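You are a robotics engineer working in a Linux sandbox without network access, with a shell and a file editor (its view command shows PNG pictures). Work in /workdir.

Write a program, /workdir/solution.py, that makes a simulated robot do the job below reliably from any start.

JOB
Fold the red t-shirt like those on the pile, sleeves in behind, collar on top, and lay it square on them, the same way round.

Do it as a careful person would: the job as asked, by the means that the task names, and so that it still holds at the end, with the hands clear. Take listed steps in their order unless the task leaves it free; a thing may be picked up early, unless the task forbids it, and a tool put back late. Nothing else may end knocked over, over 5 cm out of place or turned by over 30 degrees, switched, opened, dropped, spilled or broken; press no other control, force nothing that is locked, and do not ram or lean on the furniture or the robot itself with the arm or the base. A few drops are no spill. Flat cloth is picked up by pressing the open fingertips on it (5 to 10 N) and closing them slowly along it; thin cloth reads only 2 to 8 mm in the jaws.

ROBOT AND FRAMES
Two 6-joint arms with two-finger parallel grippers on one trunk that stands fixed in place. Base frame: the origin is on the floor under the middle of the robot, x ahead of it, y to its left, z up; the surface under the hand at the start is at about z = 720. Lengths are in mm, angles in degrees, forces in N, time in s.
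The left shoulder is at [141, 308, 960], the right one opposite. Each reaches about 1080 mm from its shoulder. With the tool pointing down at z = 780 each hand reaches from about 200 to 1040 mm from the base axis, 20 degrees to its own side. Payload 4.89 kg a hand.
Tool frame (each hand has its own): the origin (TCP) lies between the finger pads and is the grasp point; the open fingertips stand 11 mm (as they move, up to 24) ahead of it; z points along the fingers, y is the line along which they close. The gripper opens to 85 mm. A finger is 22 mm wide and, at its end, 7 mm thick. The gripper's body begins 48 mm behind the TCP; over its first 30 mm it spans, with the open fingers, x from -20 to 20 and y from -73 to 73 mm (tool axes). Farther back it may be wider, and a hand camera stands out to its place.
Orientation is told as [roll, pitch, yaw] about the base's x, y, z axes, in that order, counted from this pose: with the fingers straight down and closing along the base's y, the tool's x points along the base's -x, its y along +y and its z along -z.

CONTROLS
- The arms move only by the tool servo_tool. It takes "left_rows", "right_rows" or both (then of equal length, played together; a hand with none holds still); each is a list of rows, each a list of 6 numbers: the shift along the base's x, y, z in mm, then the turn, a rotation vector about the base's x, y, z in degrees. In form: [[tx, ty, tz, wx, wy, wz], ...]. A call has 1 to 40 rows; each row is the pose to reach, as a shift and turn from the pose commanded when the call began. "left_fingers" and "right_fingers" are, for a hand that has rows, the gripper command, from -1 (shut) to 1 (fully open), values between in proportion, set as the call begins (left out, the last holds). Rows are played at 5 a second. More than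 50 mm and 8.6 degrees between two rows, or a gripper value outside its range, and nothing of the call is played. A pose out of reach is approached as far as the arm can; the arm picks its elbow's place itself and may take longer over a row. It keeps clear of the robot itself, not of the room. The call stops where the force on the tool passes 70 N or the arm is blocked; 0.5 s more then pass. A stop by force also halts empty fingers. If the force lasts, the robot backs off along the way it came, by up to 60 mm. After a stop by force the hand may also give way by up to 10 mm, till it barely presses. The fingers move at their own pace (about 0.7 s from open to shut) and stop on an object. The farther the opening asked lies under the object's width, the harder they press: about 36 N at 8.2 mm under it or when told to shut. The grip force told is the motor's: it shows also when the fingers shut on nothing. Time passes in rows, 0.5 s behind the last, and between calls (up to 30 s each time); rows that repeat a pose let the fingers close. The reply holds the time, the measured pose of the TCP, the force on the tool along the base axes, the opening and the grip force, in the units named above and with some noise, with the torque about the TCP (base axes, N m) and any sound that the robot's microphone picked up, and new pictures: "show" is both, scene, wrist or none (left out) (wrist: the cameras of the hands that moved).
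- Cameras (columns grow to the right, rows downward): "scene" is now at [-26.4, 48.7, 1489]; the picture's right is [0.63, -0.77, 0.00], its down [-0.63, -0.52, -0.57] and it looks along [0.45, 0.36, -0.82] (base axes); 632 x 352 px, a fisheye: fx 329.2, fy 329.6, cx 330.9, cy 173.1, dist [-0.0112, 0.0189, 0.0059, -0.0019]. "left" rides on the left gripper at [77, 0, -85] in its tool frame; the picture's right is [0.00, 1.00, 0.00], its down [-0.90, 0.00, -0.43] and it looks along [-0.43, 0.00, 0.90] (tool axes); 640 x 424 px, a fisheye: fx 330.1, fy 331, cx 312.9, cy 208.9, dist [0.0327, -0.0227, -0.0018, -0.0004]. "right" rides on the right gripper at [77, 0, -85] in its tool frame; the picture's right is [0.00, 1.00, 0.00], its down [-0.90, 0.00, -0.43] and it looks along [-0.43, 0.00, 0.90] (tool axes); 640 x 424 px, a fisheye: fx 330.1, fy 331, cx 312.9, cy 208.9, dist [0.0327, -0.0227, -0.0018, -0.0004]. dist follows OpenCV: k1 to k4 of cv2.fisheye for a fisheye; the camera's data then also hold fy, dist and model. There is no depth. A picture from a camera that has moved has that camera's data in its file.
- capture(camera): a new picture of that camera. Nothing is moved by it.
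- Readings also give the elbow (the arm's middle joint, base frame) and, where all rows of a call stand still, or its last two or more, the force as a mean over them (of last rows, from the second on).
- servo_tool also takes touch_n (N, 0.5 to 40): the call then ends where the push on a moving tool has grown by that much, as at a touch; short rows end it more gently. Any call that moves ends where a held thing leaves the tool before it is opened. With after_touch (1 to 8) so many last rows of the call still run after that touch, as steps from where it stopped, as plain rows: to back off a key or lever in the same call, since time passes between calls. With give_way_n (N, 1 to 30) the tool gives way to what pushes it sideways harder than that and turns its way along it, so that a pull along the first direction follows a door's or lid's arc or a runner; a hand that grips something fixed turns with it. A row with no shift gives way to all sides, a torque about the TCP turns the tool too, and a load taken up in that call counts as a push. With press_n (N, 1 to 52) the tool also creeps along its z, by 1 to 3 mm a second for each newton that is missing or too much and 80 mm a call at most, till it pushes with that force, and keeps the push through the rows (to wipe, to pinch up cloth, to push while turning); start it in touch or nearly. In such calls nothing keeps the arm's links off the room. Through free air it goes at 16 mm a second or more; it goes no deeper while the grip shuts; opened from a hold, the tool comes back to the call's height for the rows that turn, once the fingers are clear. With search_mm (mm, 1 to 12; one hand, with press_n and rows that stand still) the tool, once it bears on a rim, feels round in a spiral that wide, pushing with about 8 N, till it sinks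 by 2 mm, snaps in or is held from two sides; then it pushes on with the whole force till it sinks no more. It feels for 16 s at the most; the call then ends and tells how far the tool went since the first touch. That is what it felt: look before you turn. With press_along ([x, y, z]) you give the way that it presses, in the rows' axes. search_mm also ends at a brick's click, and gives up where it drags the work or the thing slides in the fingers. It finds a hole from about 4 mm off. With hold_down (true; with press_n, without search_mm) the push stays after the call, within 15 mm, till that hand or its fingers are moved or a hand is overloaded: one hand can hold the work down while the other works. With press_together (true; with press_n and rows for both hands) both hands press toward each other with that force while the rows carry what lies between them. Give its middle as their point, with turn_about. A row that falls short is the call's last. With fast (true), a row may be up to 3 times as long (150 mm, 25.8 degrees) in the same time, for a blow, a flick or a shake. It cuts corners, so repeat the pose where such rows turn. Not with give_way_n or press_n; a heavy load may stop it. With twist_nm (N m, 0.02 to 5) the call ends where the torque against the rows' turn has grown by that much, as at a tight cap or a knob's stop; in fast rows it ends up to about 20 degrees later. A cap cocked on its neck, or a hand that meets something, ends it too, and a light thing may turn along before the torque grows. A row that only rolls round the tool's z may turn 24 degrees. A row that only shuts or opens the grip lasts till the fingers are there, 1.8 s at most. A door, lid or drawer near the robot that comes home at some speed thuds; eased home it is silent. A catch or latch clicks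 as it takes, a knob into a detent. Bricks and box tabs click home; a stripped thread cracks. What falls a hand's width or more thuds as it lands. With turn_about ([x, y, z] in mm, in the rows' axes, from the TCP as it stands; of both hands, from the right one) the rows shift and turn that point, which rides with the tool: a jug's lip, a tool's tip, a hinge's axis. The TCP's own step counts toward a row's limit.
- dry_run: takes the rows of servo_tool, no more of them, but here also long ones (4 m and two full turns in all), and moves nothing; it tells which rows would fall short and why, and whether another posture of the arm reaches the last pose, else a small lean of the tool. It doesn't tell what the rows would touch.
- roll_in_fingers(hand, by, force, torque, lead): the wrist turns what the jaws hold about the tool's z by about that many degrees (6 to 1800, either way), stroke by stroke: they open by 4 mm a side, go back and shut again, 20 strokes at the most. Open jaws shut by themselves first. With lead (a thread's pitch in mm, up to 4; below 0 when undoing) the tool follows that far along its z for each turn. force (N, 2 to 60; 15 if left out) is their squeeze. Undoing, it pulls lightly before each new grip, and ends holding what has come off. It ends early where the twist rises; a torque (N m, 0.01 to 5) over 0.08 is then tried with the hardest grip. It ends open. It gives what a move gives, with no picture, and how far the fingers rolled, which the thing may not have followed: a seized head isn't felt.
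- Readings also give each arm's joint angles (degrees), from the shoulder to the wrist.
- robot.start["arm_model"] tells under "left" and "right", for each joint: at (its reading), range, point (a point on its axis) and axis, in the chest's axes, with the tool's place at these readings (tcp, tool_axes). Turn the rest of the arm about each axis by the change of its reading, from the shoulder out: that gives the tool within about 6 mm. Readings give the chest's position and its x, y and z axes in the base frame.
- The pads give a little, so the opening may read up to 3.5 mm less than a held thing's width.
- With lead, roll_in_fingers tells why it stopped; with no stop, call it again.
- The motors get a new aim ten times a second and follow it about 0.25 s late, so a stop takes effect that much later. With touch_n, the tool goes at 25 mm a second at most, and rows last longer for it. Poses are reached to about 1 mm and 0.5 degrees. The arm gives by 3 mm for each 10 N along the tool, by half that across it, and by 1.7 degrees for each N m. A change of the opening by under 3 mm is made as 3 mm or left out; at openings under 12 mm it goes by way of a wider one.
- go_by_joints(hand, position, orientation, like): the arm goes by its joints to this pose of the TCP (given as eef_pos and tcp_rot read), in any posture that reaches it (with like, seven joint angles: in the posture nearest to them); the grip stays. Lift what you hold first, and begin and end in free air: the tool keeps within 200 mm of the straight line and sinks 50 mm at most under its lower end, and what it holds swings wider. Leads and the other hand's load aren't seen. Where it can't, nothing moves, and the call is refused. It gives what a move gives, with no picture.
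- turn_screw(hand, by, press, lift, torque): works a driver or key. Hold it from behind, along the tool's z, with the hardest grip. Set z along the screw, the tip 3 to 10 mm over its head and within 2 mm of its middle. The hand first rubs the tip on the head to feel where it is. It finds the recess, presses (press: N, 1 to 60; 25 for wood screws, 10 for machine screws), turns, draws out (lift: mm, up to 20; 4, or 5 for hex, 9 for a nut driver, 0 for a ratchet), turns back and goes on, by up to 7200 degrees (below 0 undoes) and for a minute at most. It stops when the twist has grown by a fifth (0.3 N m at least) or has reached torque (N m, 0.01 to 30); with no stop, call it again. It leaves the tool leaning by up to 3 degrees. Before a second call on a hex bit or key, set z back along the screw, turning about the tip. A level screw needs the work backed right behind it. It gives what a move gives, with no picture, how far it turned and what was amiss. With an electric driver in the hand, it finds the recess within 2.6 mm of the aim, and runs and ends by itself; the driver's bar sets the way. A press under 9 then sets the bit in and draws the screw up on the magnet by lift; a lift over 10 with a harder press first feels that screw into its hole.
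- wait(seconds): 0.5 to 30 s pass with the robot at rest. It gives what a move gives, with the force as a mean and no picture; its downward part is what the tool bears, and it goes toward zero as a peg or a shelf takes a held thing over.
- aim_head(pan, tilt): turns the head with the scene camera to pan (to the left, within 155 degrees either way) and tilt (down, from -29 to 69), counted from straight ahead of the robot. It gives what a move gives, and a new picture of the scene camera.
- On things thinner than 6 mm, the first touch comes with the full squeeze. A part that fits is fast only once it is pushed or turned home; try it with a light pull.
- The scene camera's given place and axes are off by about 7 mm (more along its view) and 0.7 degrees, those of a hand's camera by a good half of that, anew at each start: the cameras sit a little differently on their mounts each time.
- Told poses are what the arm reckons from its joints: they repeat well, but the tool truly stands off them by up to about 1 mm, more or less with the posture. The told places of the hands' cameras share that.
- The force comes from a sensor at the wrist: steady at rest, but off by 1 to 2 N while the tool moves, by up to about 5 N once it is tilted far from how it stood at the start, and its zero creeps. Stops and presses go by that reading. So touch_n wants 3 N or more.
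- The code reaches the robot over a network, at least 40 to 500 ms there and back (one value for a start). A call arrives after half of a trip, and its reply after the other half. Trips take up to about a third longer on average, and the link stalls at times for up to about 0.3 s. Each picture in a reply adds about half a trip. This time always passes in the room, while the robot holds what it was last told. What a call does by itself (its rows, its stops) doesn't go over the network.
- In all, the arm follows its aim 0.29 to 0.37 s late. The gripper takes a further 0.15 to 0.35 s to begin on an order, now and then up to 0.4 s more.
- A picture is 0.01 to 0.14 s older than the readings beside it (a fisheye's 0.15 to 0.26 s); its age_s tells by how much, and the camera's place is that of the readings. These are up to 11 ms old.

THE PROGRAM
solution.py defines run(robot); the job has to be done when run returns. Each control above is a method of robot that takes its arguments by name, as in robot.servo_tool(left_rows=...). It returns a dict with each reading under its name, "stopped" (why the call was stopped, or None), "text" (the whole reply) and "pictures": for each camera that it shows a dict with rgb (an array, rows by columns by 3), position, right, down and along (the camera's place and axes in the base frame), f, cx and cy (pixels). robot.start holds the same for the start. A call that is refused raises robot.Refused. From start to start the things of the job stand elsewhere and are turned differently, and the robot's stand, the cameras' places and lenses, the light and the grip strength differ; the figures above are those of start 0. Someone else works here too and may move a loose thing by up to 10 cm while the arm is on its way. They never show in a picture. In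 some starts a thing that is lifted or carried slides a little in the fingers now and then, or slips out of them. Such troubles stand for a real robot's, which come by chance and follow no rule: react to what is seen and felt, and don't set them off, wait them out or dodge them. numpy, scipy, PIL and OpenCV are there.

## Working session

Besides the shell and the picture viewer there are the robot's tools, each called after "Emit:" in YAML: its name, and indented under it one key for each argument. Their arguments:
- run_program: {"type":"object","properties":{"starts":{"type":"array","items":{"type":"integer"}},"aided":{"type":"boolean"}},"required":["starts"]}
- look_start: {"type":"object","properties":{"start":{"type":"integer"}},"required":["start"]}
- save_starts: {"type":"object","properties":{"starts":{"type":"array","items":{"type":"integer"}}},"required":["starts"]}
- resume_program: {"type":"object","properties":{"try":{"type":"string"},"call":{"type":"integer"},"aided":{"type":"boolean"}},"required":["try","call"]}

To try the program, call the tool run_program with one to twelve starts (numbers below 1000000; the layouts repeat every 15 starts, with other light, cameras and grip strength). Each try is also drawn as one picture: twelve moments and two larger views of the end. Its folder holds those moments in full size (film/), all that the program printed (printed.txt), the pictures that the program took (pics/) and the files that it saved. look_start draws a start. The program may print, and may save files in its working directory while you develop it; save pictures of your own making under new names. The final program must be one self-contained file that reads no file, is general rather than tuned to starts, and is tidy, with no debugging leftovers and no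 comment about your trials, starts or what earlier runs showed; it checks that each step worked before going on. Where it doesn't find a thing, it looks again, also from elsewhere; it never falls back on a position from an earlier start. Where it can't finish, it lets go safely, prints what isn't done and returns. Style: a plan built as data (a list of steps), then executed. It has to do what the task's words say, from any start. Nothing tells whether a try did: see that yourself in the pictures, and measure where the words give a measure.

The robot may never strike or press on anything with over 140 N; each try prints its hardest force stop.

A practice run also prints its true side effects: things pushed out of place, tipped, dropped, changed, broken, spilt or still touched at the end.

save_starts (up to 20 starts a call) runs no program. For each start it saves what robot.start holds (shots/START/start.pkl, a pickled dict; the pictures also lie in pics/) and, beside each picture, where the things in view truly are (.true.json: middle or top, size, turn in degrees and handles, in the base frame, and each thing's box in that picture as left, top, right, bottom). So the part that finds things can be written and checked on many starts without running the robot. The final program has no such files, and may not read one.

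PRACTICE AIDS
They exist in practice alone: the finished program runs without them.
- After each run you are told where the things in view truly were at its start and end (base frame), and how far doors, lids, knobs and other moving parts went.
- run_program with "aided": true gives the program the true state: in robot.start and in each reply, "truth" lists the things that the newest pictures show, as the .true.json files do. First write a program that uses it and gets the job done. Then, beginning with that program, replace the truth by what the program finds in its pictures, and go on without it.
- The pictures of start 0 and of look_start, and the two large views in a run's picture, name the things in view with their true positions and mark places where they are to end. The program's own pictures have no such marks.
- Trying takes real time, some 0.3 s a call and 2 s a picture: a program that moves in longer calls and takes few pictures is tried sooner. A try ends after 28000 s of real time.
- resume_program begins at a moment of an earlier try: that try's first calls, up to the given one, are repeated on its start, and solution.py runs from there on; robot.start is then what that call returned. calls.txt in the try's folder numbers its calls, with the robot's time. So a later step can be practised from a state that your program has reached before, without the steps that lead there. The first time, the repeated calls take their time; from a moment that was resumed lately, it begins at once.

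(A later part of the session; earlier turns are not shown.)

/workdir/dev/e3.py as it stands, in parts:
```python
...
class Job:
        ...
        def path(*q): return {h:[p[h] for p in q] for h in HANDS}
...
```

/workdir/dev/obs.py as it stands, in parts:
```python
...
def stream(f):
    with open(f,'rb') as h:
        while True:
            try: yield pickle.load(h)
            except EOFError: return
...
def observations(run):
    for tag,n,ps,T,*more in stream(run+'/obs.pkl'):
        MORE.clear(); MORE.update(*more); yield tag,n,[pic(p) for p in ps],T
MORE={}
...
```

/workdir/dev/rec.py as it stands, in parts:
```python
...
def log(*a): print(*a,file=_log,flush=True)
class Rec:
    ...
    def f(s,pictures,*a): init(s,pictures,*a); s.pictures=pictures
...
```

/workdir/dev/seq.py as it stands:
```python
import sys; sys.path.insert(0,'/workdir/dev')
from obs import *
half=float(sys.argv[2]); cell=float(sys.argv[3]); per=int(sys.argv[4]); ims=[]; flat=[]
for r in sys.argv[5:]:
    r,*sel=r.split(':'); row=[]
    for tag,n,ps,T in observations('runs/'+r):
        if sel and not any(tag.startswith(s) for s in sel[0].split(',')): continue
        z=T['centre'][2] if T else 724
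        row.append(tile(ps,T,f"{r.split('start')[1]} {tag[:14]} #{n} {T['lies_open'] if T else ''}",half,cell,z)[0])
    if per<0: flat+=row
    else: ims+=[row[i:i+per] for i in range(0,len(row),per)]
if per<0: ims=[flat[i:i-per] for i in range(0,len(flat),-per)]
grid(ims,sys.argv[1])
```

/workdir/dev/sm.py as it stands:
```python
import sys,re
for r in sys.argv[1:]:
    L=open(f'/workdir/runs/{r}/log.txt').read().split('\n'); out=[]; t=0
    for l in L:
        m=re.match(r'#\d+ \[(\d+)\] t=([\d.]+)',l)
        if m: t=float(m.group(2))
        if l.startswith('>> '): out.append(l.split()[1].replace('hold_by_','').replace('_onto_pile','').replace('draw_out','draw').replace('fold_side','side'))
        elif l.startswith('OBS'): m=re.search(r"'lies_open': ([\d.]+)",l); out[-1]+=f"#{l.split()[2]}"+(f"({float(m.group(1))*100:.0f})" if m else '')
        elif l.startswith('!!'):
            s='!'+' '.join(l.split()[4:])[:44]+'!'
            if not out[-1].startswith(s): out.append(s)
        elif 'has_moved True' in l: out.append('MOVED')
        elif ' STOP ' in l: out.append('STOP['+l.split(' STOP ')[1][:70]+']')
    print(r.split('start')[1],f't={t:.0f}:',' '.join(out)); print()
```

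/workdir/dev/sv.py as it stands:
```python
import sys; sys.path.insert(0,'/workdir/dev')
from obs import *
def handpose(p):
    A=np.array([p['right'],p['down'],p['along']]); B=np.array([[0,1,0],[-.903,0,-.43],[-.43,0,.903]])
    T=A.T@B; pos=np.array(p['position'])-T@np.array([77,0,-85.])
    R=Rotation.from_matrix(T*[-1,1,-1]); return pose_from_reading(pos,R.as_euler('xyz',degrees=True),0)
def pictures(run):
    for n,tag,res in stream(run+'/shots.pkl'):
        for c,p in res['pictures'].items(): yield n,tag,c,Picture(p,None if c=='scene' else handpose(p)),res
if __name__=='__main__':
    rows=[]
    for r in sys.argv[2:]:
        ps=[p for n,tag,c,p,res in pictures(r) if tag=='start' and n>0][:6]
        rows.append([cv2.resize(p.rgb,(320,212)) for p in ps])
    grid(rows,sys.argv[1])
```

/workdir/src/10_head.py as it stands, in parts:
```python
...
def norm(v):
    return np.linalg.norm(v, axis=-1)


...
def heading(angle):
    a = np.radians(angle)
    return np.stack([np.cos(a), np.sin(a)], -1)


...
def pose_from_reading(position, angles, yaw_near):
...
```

View /workdir/view/a.png

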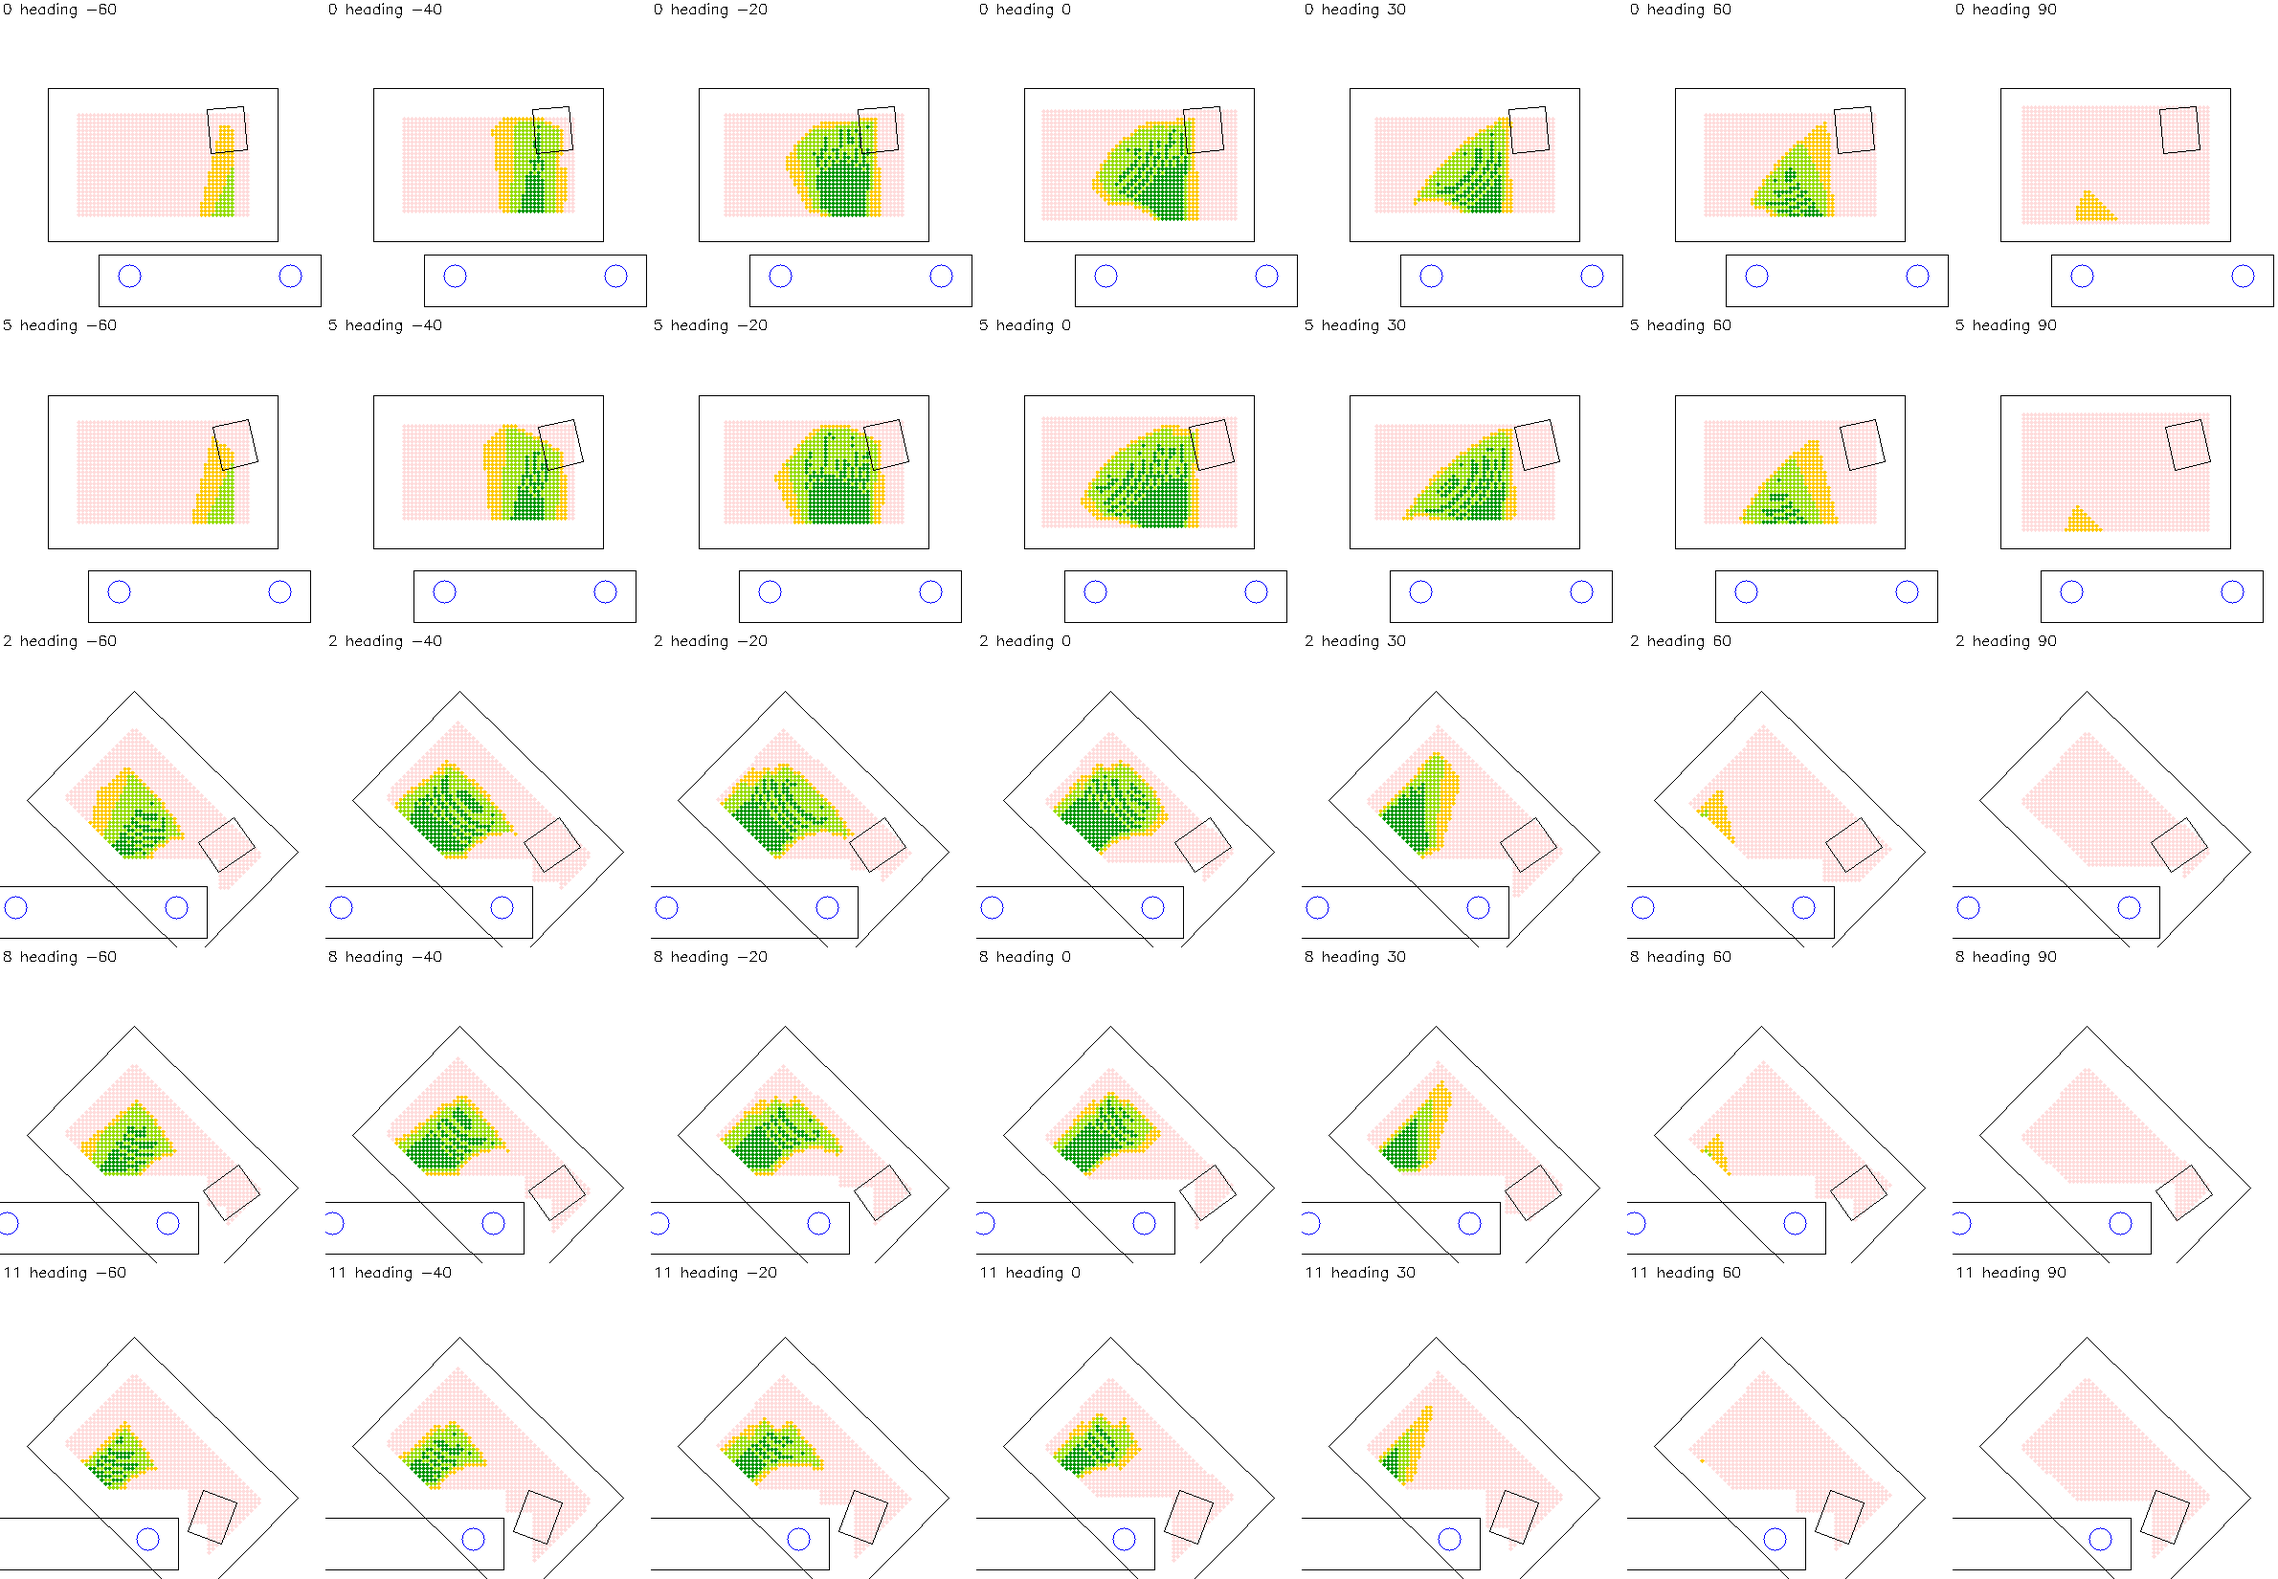

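```bash
cd /workdir && python3 dev/sm.py 015_start{0,1,2,3,4,6,7,8,9,11,12,14}; for s in 015_start{0,1,3,4,12,14,2,8,11} 022_start{15,16,19,21,26,17,23,20,18,27,25,28}; do echo $s $(grep -A1 '^OBS' runs/$s/log.txt | python3 -c "
import sys,re,ast,math
L=[l for l in sys.stdin if l.startswith('OBS')]
for l in L:
    m=re.search(r'(\{.*\})',l); T=ast.literal_eval(m.group(1)); tag=l.split()[1]
    if tag in('hold_by_sleeves','hold_by_hem'):
        C=T['own_corners']; n=T['neck']; h=[(C[0][i]+C[1][i])/2 for i in (0,1)]
        up=((C[0][0]-C[1][0])*-(n[1]-h[1])+(C[0][1]-C[1][1])*(n[0]-h[0]))>0
        print(tag[8:11]+('U' if up else 'D'),round(math.degrees(math.atan2(n[1]-h[1],n[0]-h[0]))),end='; ')
"); done; grep -n 'promise' -A12 old/src_c/70_job.py | head -70
```

```text
0 t=386: survey#26(24) draw#36(43) ends#53(59) draw#63(47) ends#78(57) sleeves#92(68) hem#106(90) hem#120(88) hem#134(89) side#146(73) side#158(58) stack fold !the hands have no room for this fold! turn#172(29)#183(27)

1 t=328: survey#26(24) draw#36(42) ends !an arm did not get where it was sent!#46(42) draw#56(34) draw#66(44) draw#76(41) ends#90(64) sleeves#107(71) hem#122(89) side#134(76) side#146(57) stack fold#161(31) inspect

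2 t=383: survey#26(24) draw#36(54) ends STOP[stopped in row 8 (left hand): the arm was blocked; the commanded pose ] !an arm did not get where it was sent!#42(54) draw#52(39) ends#69(52) sleeves#86(44) draw#96(37) ends#113(65) sleeves#130(66) draw#140(44) ends !the hands have no room to lift the shirt by !#145(44) draw#155(40) ends#172(64) sleeves#186(69)

3 t=382: survey#27(24) draw#37(43) ends !an arm did not get where it was sent!#47(43) draw#57(40) draw#68(47) ends#85(59) sleeves#102(68) hem#116(89) sleeves#133(72) hem MOVED !the shirt has been moved!#141(72) hem MOVED !the shirt has been moved!#149(72) draw#159(39) draw#169(33) draw#180(45) ends#197(66)

4 t=400: survey#26(24) draw#36(47) ends !an arm did not get where it was sent!#46(47) draw#56(36) ends#73(70) sleeves#93(70) hem#107(87) hem#121(85) draw#131(52) ends !the hands have no room to lift the shirt by !#136(52) draw#147(49) ends#164(55) draw#174(37) ends#191(67)

6 t=240: survey#26(24) draw#36(44) ends#53(68) sleeves#70(66) hem#84(91) side#98(75) side#110(57) stack fold#125(31) inspect

7 t=244: survey#26(24) draw#36(47) ends#53(58) sleeves#70(67) hem#84(87) side#96(73) side#108(56) stack fold#123(32) inspect

8 t=392: survey#27(24) draw#37(47) ends#54(66) sleeves STOP[stopped in row 2 (left hand): the arm was blocked (arm near the other ]#71(71) draw#81(33) ends#98(41) draw#108(28) draw#118(42) ends !the hands have no room to lift the shirt by !#123(42) draw#133(43) ends#150(51) draw#160(49) ends#177(61) sleeves#194(68)

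9 t=276: survey#26(24) draw#36(46) ends#53(56) sleeves#67(64) hem#81(89) side#94(75) side#106(55) stack fold#121(31) inspect

11 t=392: survey#27(24) draw#37(41) ends#54(60) sleeves#71(66) draw#81(44) sleeves !a move with the shirt was stopped, or the sh!#98(22) draw#108(33) draw#118(48) ends !the hands have no room to lift the shirt by !#123(48) draw#133(37) draw#143(43) ends#160(58) sleeves#178(70) hem#192(89)

12 t=411: survey#26(24) draw#36(42) ends#53(64) sleeves#70(91) hem#84(88) hem#98(87) hem#112(84) draw#122(41) ends#139(57) sleeves#156(90) hem#170(90) hem#184(89)

14 t=394: survey#26(24) draw#36(45) ends !an arm did not get where it was sent!#46(45) draw#60(28) draw#70(37) ends#87(55) sleeves#104(65) hem#118(90) sleeves#135(63) hem#149(93) side#161(72) side#173(57) stack fold#187(31)

015_start0 sleU 160; hemU 179; hemU 178; hemU 178;
015_start1 sleU 127; hemU 17;
015_start3 sleD -9; hemD -1; sleU -180; hemU -180; hemU -180;
015_start4 sleU 168; hemU 120; hemU 118;
015_start12 sleU -9; hemU 76; hemU 76; hemU 77; sleU 156; hemU 177; hemU 175;
015_start14 sleD 161; hemD 118; sleU 16; hemU -3;
015_start2 sleD -80; sleU 32; sleU 6;
015_start8 sleU 9; sleD -171;
015_start11 sleU 175; sleU -82; sleD -154; hemD 133;
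022_start15 sleU -81; sleU -12; hemU 32;
022_start16 sleU 163; hemU -179; sleU 15; hemU 1;
022_start19 hemD 2; sleU 143; hemU 176; sleD -6;
022_start21 sleU -4; hemU -1; sleU 163; hemU 161; hemU 162;
022_start26 sleU -17; sleU -17; hemU -3; hemU -3; hemU -3; sleD 65;
022_start17 sleU 3; hemU 0; sleU -147; hemU -164;
022_start23 sleU 43; hemU -15;
022_start20 sleU -17; hemU -1;
022_start18 sleU -3; hemU 2;
022_start27 sleU -17; hemU -2;
022_start25 sleU -11; hemU 1;
022_start28 sleU 1; hemU 1;
134:    def promise(self, frame):
135-        """Like handiness, but also good where either hand gets at either corner of the hem: from there it can be turned round."""
136-        return np.maximum(self.handiness(frame), np.minimum(self.hem_room(frame).min(0) - 15, 0) - 25)
137-
138-    def whim(self, frame):
139-        """A liking for some direction, which grows with the moves made, so that the same moves don't repeat for ever."""
140-        return min(4 * max(len(self.moves) - 7, 0), 30) * dot(frame.forward, heading(137.5 * len(self.moves)))
141-
142-    def draw_out(self, tip):
143-        grip, out = self.shirt.inside(tip, 20)
144-        return self.handling.lay_out(self.shirt, grip, bearing(out))
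145-
146-    def take_off_pile(self):
--
176:        return self.handling.spread(self.shirt, grips, 290, 440, -np.inf, lambda laid: self.promise(laid) + self.whim(laid))
177-
178-    # Folding
179-
180-    def fold_side(self, side, drag):
181-        """Fold one side with its sleeve in behind."""
182-        frame, half = self.frame, self.room.pile.size[1] / 2 - 2
183-        length = frame.local(self.shirt.outline.ring)[:, 0].max()
184-        low, high = frame.at(15, side * (half + 5)), frame.at(length - 44, side * (half + 8))
185-        line = Frame((low + high) / 2, -side * left_of(unit(high - low)))
186-        self.handling.follow(self.shirt, fold_track(line, 160, 152, drag, 12), np.array([0.5, -0.5]) * norm(high - low), 40)
187-        self.look()
188-
```

```bash
cd /workdir && cat > dev/k2.py <<'EOF'
import sys,re,ast,numpy as np
for r in sys.argv[1:]:
    T=None; out=[]; cur=None
    for l in open(f'/workdir/runs/{r}/log.txt'):
        if l.startswith('OBS'):
            T=ast.literal_eval(re.search(r'(\{.*\})',l).group(1)); C=np.array(T['own_corners'])[:,:2]; tag=l.split()[1]
            if tag=='fold_side': break
            if tag=='hold_by_sleeves': out.append(f"[s2{'L' if C[2,1]>C[3,1] else 'R'} pr{float(l.split('print')[1].split()[0])>1000:d}]")
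        if l.startswith('>> draw_out'):
            p=np.array(re.findall(r'-?[\d.]+',l),float); d=np.linalg.norm(C-p,axis=1); cur=f"{'h0 h1 s2 s3'.split()[d.argmin()]}({d.min():.0f})"
        if l.startswith('  = draw_out'): a=float(l.split()[-1][:-1]); out.append(f"{cur}->{(a+360)%360-180:.0f}")
        if l.startswith('  = hold_by_ends'): out.append('ends')
    print(r,*out)
EOF
python3 dev/k2.py 022_start{15,16,19,21,26,17,23,20,18,27,25,28} 015_start{0,1,2,3,4,6,7,8,9,11,12,14}; python3 dev/seq.py view/a.png 320 3 -9 022_start{15,16,17,18,19,20,21,23,25,26,27,28}:survey;
```

```text
022_start15 s3(39)->90 s2(132)->-90 [s2R pr0] s3(10)->90 ends [s2R pr1]
022_start16 s3(45)->-90 ends [s2L pr0]
022_start19 s3(39)->-90 ends [s2L pr0]
022_start21 s3(43)->90 s2(10)->-90 ends [s2R pr0]
022_start26 s3(36)->90 h1(3)->-90 ends s2(7)->-90 ends [s2R pr1] [s2R pr1]
022_start17 s3(34)->90 ends [s2R pr1]
022_start23 s3(40)->90 ends [s2R pr1]
022_start20 s3(41)->90 ends [s2R pr0]
022_start18 s3(44)->135 ends [s2R pr0]
022_start27 s3(41)->90 ends [s2R pr1]
022_start25 s3(38)->90 h1(4)->-90 ends [s2R pr0]
022_start28 s3(42)->90 ends [s2R pr0]
015_start0 s3(40)->120 ends s2(4)->30 ends [s2L pr0]
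015_start1 s3(38)->135 h1(5)->-30 s3(80)->-30 h1(8)->120 ends [s2L pr0]
015_start2 s3(34)->75 s2(120)->-90 ends [s2R pr1] h1(7)->-150 ends [s2R pr0] h1(5)->75 h1(12)->-105 ends [s2R pr0]
015_start3 s3(42)->135 h1(102)->30 s3(38)->-120 ends [s2L pr0] [s2L pr0] h0(6)->135 s3(159)->45 h0(62)->-135 ends
015_start4 s3(39)->135 h1(3)->45 ends [s2L pr0] h1(5)->135 s3(207)->-135 ends h0(11)->-120 ends
015_start6 s3(41)->120 ends [s2R pr0]
015_start7 s3(41)->120 ends [s2R pr0]
015_start8 s3(34)->90 ends [s2R pr1] h0(5)->-15 ends h1(9)->0 s2(96)->0 s2(147)->-105 ends h1(9)->-90 ends [s2R pr0]
015_start9 s3(39)->135 ends [s2R pr0]
015_start11 s3(36)->-90 ends [s2L pr0] s2(15)->-75 [s2R pr0] h1(77)->15 s2(5)->0 s3(7)->-90 s2(10)->-105 ends [s2R pr0]
015_start12 s3(43)->120 ends [s2R pr1] s2(47)->45 ends [s2L pr1]
015_start14 s3(37)->135 h0(91)->-120 s3(8)->30 ends [s2R pr0] [s2R pr0]
```

```bash
cd /workdir && python3 dev/seq.py view/a.png 330 3.2 -9 022_start{15,26,21,19}:draw,hold_by_e,hold_by_s,take
```

```text
(no output)
```

View /workdir/view/a.png

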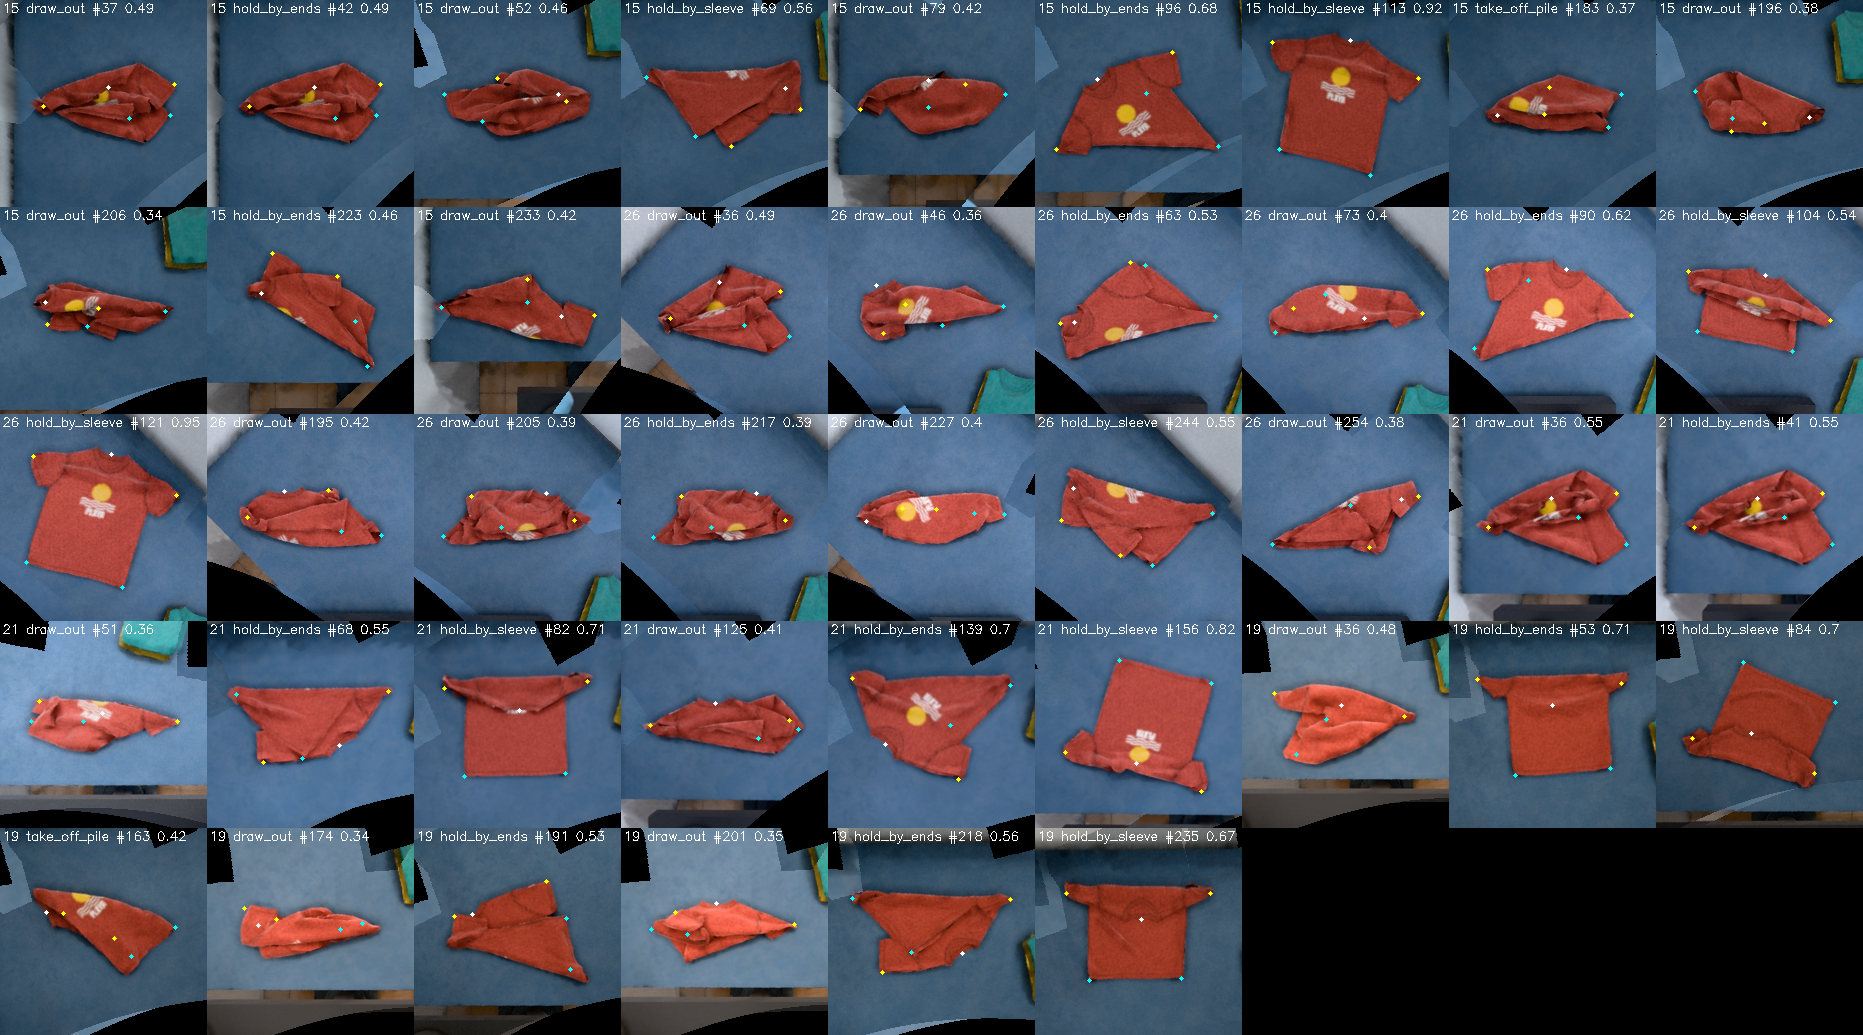

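```bash
cd /workdir && cat > dev/k3.py <<'EOF'
import sys; sys.path.insert(0,'/workdir/dev')
from sv import *
for r in sys.argv[1:]:
    for tag,n,ps,T in observations('runs/'+r):
        if MORE['z']>760: print(r,n,T); 
    print([t for q in stream(f'runs/{r}/shots.pkl') for t in q[2].get('truth') or [] if 'teal' in t['name']][-1])
EOF
python3 dev/k3.py 022_start{18,27}; sed -n '/^OBS hold_by_hem 96/,/^!!/p' runs/022_start21/log.txt | cut -c1-330;  sed -n '/^OBS hold_by_hem 168/,/^!!/p' runs/022_start26/log.txt | cut -c1-330; sed -n '/^OBS hold_by_hem 206/,/^!!/p' runs/022_start17/log.txt | cut -c1-330
```

```text
022_start18 120 {'name': 'red t-shirt', 'centre': [602.0, -302.0, 773.0], 'corners': [[703.0, -409.0, 769.0], [704.0, -212.0, 770.0], [512.0, -203.0, 788.0], [502.0, -388.0, 771.0]], 'top_z': 798.0, 'own_corners': [[699.0, -245.0, 767.0], [685.0, -360.0, 776.0], [661.0, -273.0, 776.0], [650.0, -313.0, 767.0]], 'lies_open': 0.3, 'neck': [716.0, -312.0, 763.0]}
{'name': 'folded teal t-shirt', 'centre': [609.0, -300.0, 751.0], 'size': [189.0, 229.0, 21.0], 'yaw': -92.0, 'tilt': 0, 'foot_top_z': [741.0, 762.0]}
022_start27 120 {'name': 'red t-shirt', 'centre': [787.0, -137.0, 775.0], 'corners': [[760.0, -266.0, 778.0], [926.0, -165.0, 775.0], [811.0, 2.0, 782.0], [656.0, -121.0, 778.0]], 'top_z': 799.0, 'own_corners': [[838.0, -35.0, 766.0], [903.0, -129.0, 771.0], [818.0, -87.0, 776.0], [827.0, -130.0, 769.0]], 'lies_open': 0.29, 'neck': [876.0, -69.0, 763.0]}
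{'name': 'folded teal t-shirt', 'centre': [799.0, -127.0, 751.0], 'size': [189.0, 229.0, 21.0], 'yaw': -55.0, 'tilt': 0, 'foot_top_z': [741.0, 762.0]}
OBS hold_by_hem 96 [595.2 242.6] area 139432.0 print 6588.0 {'centre': [600.0, 249.0, 726.0], 'top_z': 757.0, 'own_corners': [[377.0, 411.0, 726.0], [378.0, 92.0, 727.0], [716.0, 73.0, 727.0], [685.0, 417.0, 721.0]], 'lies_open': 0.9, 'neck': [796.0, 247.0, 722.0]}
CTX 96 {'at': [510.0, 325.0, 1220.0], 'right': [508.0, 45.0, 1220.0], 'error': {'left': [8.07, 0.27], 'right': [-9.45, -7.17]}, 'mat': [594.2, 89.6, 89.29, 1207.6, 808.7], 'pile': [721.4, -167.2, -14.72, 232.0, 192.9], 'top': 761.6000365540392, 'near': [595.0, 243.0], 'z': 725.0, 'frame': None, 'laid': [394.2, 249.6, 0.0], 'move
  = find_hem (F([380.8 248.6] -0.1) 0.96)
  = neck [794.4 241.9]
  = flat_frame F([380.8 248.6] -0.9)
>> fold_side 1 25
#97 [1209] t=189.9 n=8 right=-0.06  |r 397 340 810.9 r -0 0 -1 F 1 -1 -0 w40.4
#98 [1214] t=193.2 n=8 left=-0.06  |l 770 331 811.6 r 0 0 -1 F -0 0 -1 w40.0
   dry: every row is in reach
  = can_follow True
  = has_moved False
  = has_moved False
#101 [1221] t=194.5 n=1   |l 770 332 765.3 r 0 0 -1 F -0 0 -1 w40.0 |r 397 340 765.5 r -0 0 -1 F 1 -0 0 w40.4
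#102 [1238] t=196.6 n=6 touch_n=6 touch |l 771 332 744.6 r 0 0 -1 F -0 0 2 w40.0
#103 [1258] t=198.6 n=6 touch_n=6 touch |r 397 340 745.1 r 0 -0 -1 F 0 0 2 w40.0
#104 [1326] t=204.4 n=1 left=-1.0 right=-1.0  |l 771 332 746.5 r 0 0 -1 F -0 -0 2 w4.0 |r 397 340 746.7 r -0 -0 -1 F 2 -0 4 w4.4
#105 [1378] t=208.9 n=19   |l 771 357 756.0 r 0 0 -1 F -0 -0 -1 w4.0 |r 397 364 755.7 r -0 0 -1 F 0 0 0 w4.0
#106 [1400] t=212.1 n=9 left=-0.29 right=-0.29  |l 771 397 845.9 r 0 -0 -1 F -0 1 -1 w30.0 |r 398 403 845.1 r 4 -1 -1 F -0 -0 0 w30.0
#107 [1402] t=214.3 n=7 left=1.0  |l 511 319 1220.4 r -11 6 22 F 0 0 -1 w84.8
#108 [1406] t=216.7 n=8 right=1.0  |r 509 42 1219.3 r 16 -4 22 F 1 -0 0 w85.2
OBS fold_side 110 [596.2 222.6] area 108400.0 print 6288.0 {'centre': [605.0, 263.0, 726.0], 'top_z': 750.0, 'own_corners': [[373.0, 328.0, 722.0], [384.0, 136.0, 731.0], [719.0, 81.0, 729.0], [719.0, 241.0, 726.0]], 'lies_open': 0.71, 'neck': [796.0, 303.0, 722.0]}
CTX 110 {'at': [511.0, 318.0, 1220.0], 'right': [510.0, 42.0, 1220.0], 'error': {'left': [8.07, 0.27], 'right': [-9.45, -7.17]}, 'mat': [594.2, 89.6, 89.29, 1207.6, 808.7], 'pile': [721.4, -167.2, -14.72, 232.0, 192.9], 'top': 761.6000365540392, 'near': [596.0, 223.0], 'z': 725.0, 'frame': [380.8, 248.6, -0.92], 'laid': [394.2, 
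  = edge (F([556.1 374. ] 88.6) 13.18)
  = edge (F([381.5 287.9] -176.6) 4.10)
  = neck [795.2 299.1]
!! trouble in fold_side the side is not folded straight
OBS hold_by_hem 168 [ 596.9 -315.9] area 130364.0 print 5932.0 {'centre': [603.0, -307.0, 725.0], 'top_z': 750.0, 'own_corners': [[386.0, -144.0, 727.0], [386.0, -442.0, 731.0], [714.0, -447.0, 721.0], [697.0, -159.0, 721.0]], 'lies_open': 0.86, 'neck': [798.0, -316.0, 722.0]}
CTX 168 {'at': [500.0, -59.0, 1220.0], 'right': [517.0, -367.0, 1220.0], 'error': {'left': [6.04, 6.33], 'right': [-4.33, 0.59]}, 'mat': [405.9, -495.9, 45.22, 1202.0, 793.4], 'pile': [171.2, -757.2, -18.92, 230.2, 188.3], 'top': 762.2001462161293, 'near': [597.0, -316.0], 'z': 725.0, 'frame': [392.5, -301.6, -1.81], 'laid': [40
  = find_hem (F([ 394.7 -302.4] -0.4) 0.86)
  = neck [ 792.  -318.6]
  = flat_frame F([ 394.7 -302.4] -2.3)
>> fold_side 1 25
#169 [2567] t=361.0 n=8 right=-0.06 left=-0.06  |l 414 -213 810.6 r 0 0 -2 F 0 0 0 w40.0 |r 769 -230 809.5 r -0 -0 -2 F -0 -0 -0 w40.5
      stops so far: 1
   dry: every row is in reach
  = can_follow True
  = has_moved False
  = has_moved False
#172 [2575] t=362.6 n=1   |l 414 -213 765.4 r 0 0 -2 F 0 0 0 w40.0 |r 768 -230 764.7 r -0 -0 -2 F -0 1 -0 w40.5
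      stops so far: 1
#173 [2587] t=364.5 n=6 touch_n=6 touch |r 769 -230 745.5 r -0 -0 -2 F -1 1 1 w40.7
      stops so far: 1
#174 [2602] t=366.4 n=6 touch_n=6 touch |l 415 -213 745.3 r 0 0 -2 F 1 1 2 w40.0
      stops so far: 1
#175 [2664] t=372.1 n=1 right=-1.0 left=-1.0  |l 415 -213 746.7 r 0 0 -2 F 0 1 5 w4.1 |r 769 -230 746.7 r -0 -0 -2 F -1 0 4 w4.8
      stops so far: 1
#176 [2726] t=376.6 n=19   |l 419 -189 755.3 r 0 12 -2 F 0 1 1 w4.1 |r 773 -205 755.7 r 0 12 -2 F -0 -0 -0 w4.3
      stops so far: 1
#177 [2758] t=379.8 n=9 right=-0.29 left=-0.29  |l 422 -149 844.8 r 0 12 -2 F 1 0 -0 w30.0 |r 776 -166 845.0 r 0 12 -2 F 0 -0 -1 w30.4
      stops so far: 1
#178 [2761] t=382.1 n=8 left=1.0 right=1.0  |l 490 -69 1219.7 r -17 -9 -26 F 1 0 0 w85.3 |r 505 -383 1220.0 r 11 6 -27 F -1 1 -0 w84.8
      stops so far: 1
OBS fold_side 180 [ 597.9 -318.9] area 103876.0 print 5724.0 {'centre': [609.0, -302.0, 727.0], 'top_z': 752.0, 'own_corners': [[378.0, -230.0, 722.0], [389.0, -420.0, 731.0], [723.0, -416.0, 721.0], [694.0, -294.0, 721.0]], 'lies_open': 0.7, 'neck': [802.0, -273.0, 722.0]}
CTX 180 {'at': [491.0, -68.0, 1220.0], 'right': [506.0, -384.0, 1220.0], 'error': {'left': [6.04, 6.33], 'right': [-4.33, 0.59]}, 'mat': [405.9, -495.9, 45.22, 1202.0, 793.4], 'pile': [171.2, -757.2, -18.92, 230.2, 188.3], 'top': 762.2001462161293, 'near': [598.0, -319.0], 'z': 725.0, 'frame': [394.7, -302.4, -2.33], 'laid': [40
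  = edge (F([ 577.6 -192.7] 86.4) 17.16)
  = edge (F([ 388.9 -269.6] 180.0) 7.81)
  = neck [ 794.9 -274.8]
!! trouble in fold_side the side is not folded straight
OBS hold_by_hem 206 [ 587.7 -260.4] area 130004.0 print 5572.0 {'centre': [566.0, -247.0, 725.0], 'top_z': 757.0, 'own_corners': [[818.0, -333.0, 739.0], [744.0, -48.0, 725.0], [449.0, -89.0, 721.0], [486.0, -463.0, 742.0]], 'lies_open': 0.88, 'neck': [379.0, -306.0, 722.0]}
CTX 206 {'at': [498.0, -51.0, 1220.0], 'right': [484.0, -316.0, 1220.0], 'error': {'left': [-4.96, 2.15], 'right': [3.32, 0.46]}, 'mat': [481.9, -349.6, 45.18, 1194.7, 805.4], 'pile': [364.7, -683.0, -60.03, 229.0, 185.5], 'top': 760.1000365540392, 'near': [588.0, -260.0], 'z': 725.0, 'frame': None, 'laid': [761.9, -189.6, -165.
  = find_hem (F([ 770.7 -186.6] -164.9) 0.97)
  = neck [ 386.5 -303.2]
  = flat_frame F([ 770.7 -186.6] -163.1)
>> fold_side 1 25
#207 [3548] t=444.6 n=7 right=-0.06  |r 410 -670 1220.1 r 0 -0 -36 F 0 1 -0 w40.0
#208 [3552] t=447.7 n=8 left=-0.06  |l 434 -378 810.4 r -0 0 16 F -0 -0 0 w40.5
#209 [3556] t=450.5 n=10 right=-0.06  |r 782 -275 812.4 r -0 0 16 F -0 0 -0 w40.0
   dry: every row is in reach
  = can_follow True
  = has_moved False
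  = has_moved False
#212 [3562] t=451.9 n=1   |l 434 -378 764.5 r -0 0 16 F -1 -0 -0 w40.5 |r 782 -275 765.2 r -0 -0 16 F 0 0 -0 w40.0
#213 [3587] t=453.9 n=6 touch_n=6 touch |l 434 -379 744.7 r -0 0 16 F -1 -0 2 w40.8
#214 [3614] t=455.9 n=6 touch_n=6 touch |r 782 -275 744.9 r -0 -0 16 F 0 -0 2 w40.0
#215 [3653] t=459.3 n=1 left=-1.0 right=-1.0  |l 435 -379 746.4 r -0 0 16 F -1 1 4 w3.5 |r 782 -275 746.4 r -0 -0 16 F 1 -1 4 w4.1
#216 [3704] t=463.9 n=19   |l 441 -401 756.5 r -4 -1 16 F -0 -0 1 w3.5 |r 789 -299 756.0 r 0 -0 16 F 0 1 0 w4.1
#217 [3731] t=467.1 n=9 left=-0.29 right=-0.29  |l 450 -436 845.6 r -12 -2 17 F -0 -0 0 w29.7 |r 800 -337 845.8 r 0 -0 16 F 0 1 -1 w30.0
#218 [3734] t=469.5 n=8 left=1.0 right=1.0  |l 502 -52 1219.7 r -16 -5 -23 F -0 -1 0 w85.3 |r 501 -334 1219.3 r 11 6 -23 F 1 -0 -0 w84.8
OBS fold_side 220 [ 588.7 -250.4] area 104948.0 print 4804.0 {'centre': [565.0, -258.0, 726.0], 'top_z': 747.0, 'own_corners': [[800.0, -257.0, 721.0], [751.0, -72.0, 724.0], [437.0, -100.0, 721.0], [468.0, -281.0, 721.0]], 'lies_open': 0.71, 'neck': [390.0, -348.0, 722.0]}
CTX 220 {'at': [502.0, -52.0, 1220.0], 'right': [501.0, -334.0, 1220.0], 'error': {'left': [-4.96, 2.15], 'right': [3.32, 0.46]}, 'mat': [481.9, -349.6, 45.18, 1194.7, 805.4], 'pile': [364.7, -683.0, -60.03, 229.0, 185.5], 'top': 760.1000365540392, 'near': [589.0, -250.0], 'z': 725.0, 'frame': [770.7, -186.6, -163.12], 'laid': [
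  = edge (F([ 652.6 -349. ] -76.5) 17.71)
  = edge (F([ 790.6 -243.2] 18.8) 5.04)
  = neck [ 396.2 -345. ]
!! trouble in fold_side the side is not folded straight
```

```bash
cd /workdir && cat > dev/k4.py <<'EOF'
import sys,re,numpy as np
sys.path.insert(0,'/workdir/dev'); from obs import *
for r in sys.argv[1:]:
    tag=None; out=[]; prev=None
    for l in open(f'/workdir/runs/{r}/log.txt'):
        if l.startswith('>> '): tag=l.split()[1]
        if l.startswith('#'):
            if 'left=-0.29' in l and 'right=-0.29' in l:
                P=[pose_from_reading([0,0,0],list(map(float,m)),0) for m in re.findall(r' r (\S+) (\S+) (\S+) F',prev)]
                out.append(tag[:4]+':'+'/'.join(f"{abs(p[4:]@heading(p[3]+90)):.0f},{p[4:]@heading(p[3]):.0f}" for p in P))
            prev=l
    print(r,*out)
EOF
python3 dev/k4.py 022_start{15,16,19,21,26,17,23,20,18,27,25,28} 015_start{1,6,7,9,14}
```

```text
022_start15 fold:0,0/0,0 fold:0,0/0,0 lift:0,24/0,-24
022_start16 fold:28,-0/28,-0 fold:28,0/28,0 lift:28,-0/28,0 fold:0,0/0,0 fold:28,0/28,0 lift:14,-0/14,0
022_start19 fold:28,0/28,0 fold:0,0/0,0 lift:28,-0/28,0
022_start21 fold:0,0/0,0 fold:28,-0/28,-0
022_start26 fold:0,-12/0,-12
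022_start17 fold:14,-0/14,-0 fold:14,0/14,0 lift:28,-0/28,-0 fold:4,1/0,0
022_start23 fold:0,0/0,0 fold:14,0/14,0 lift:28,-0/28,-0
022_start20 fold:0,0/0,0 fold:28,0/28,0 lift:28,-0/28,-0
022_start18 fold:0,0/0,0 fold:28,0/28,0 lift:28,-0/28,-0
022_start27 fold:0,0/0,0 fold:28,-0/28,-0 lift:0,0/0,0
022_start25 fold:0,0/0,0 fold:28,-0/28,-0 lift:0,12/0,-12
022_start28 fold:0,0/0,0 fold:28,0/28,-0 lift:0,12/0,-12
015_start1 fold:14,0/14,0 fold:14,-0/14,-0 fold:14,-0/14,0
015_start6 fold:0,0/0,0 fold:28,0/28,0 fold:28,-0/28,-0
015_start7 fold:0,0/0,0 fold:28,0/28,0 fold:28,-0/28,-0
015_start9 fold:0,0/0,0 fold:28,-0/28,-0 fold:28,0/28,0
015_start14 fold:0,0/0,0 fold:28,-0/28,-0 fold:0,8/0,8
```

```bash
cd /workdir && cat > dev/k5.py <<'EOF'
import sys,re,ast,numpy as np
sys.path.insert(0,'/workdir/dev'); from obs import *
F=lambda l:np.array(re.findall(r'-?\d+\.?\d*',l),float)
for r in sys.argv[1:]:
    L=open(f'/workdir/runs/{r}/log.txt').read().split('\n'); out=[]
    for i,l in enumerate(L):
        if l.startswith('>> fold_side'):
            side=int(l.split()[2])
            if side==1: n=F(L[i-2]); f=F(L[i-1]); out.append(f"| len {norm(n-f[:2]):.0f}")
            j=next((k for k in range(i+1,len(L)) if L[k].startswith(('>>','  = edge','!!'))),None)
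            if j and L[j].startswith('  = edge'):
                e=F(L[j]); h=F(L[j+1]); n=F(L[j+2]) if 'neck [' in L[j+2] else None
                out.append(f"wave {e[3]:.0f} neck-edge {-(n-e[:2])@heading(e[2]) if n is not None else 0:.0f} len {-(n-h[:2])@heading(h[2]) if n is not None else 0:.0f};")
    print(r,*out)
EOF
python3 dev/k5.py 022_start{15,16,19,21,26,17,23,20,18,27,25,28} 015_start{0,1,6,7,9,14}
```

```text
022_start15 | len 408 wave 5 neck-edge 80 len 409; wave 12 neck-edge 83 len 412;
022_start16 | len 417 wave 6 neck-edge 87 len 422; wave 6 neck-edge 86 len 428; | len 415 wave 13 neck-edge 70 len 418; wave 4 neck-edge 106 len 424;
022_start19 | len 406 wave 8 neck-edge 82 len 412; wave 10 neck-edge 85 len 417;
022_start21 | len 414 wave 13 neck-edge 69 len 414; | len 413 wave 5 neck-edge 83 len 417;
022_start26 | len 405 | len 398 wave 17 neck-edge 68 len 406;
022_start17 | len 405 wave 10 neck-edge 77 len 409; wave 8 neck-edge 95 len 412; | len 402 wave 18 neck-edge 64 len 406;
022_start23 | len 410 wave 10 neck-edge 80 len 414; wave 5 neck-edge 100 len 417;
022_start20 | len 411 wave 8 neck-edge 80 len 415; wave 4 neck-edge 94 len 417;
022_start18 | len 410 wave 2 neck-edge 91 len 415; wave 5 neck-edge 81 len 420;
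022_start27 | len 413 wave 7 neck-edge 83 len 416; wave 7 neck-edge 89 len 420;
022_start25 | len 404 wave 6 neck-edge 84 len 415; wave 10 neck-edge 75 len 408;
022_start28 | len 414 wave 11 neck-edge 77 len 414; wave 7 neck-edge 90 len 420;
015_start0 | len 397 wave 9 neck-edge 89 len 409; wave 4 neck-edge 105 len 411;
015_start1 | len 409 wave 8 neck-edge 87 len 411; wave 8 neck-edge 104 len 415;
015_start6 | len 418 wave 11 neck-edge 91 len 418; wave 8 neck-edge 92 len 421;
015_start7 | len 408 wave 15 neck-edge 91 len 406; wave 5 neck-edge 97 len 413;
015_start9 | len 411 wave 8 neck-edge 92 len 417; wave 10 neck-edge 86 len 420;
015_start14 | len 415 wave 10 neck-edge 90 len 415; wave 3 neck-edge 96 len 420;
```

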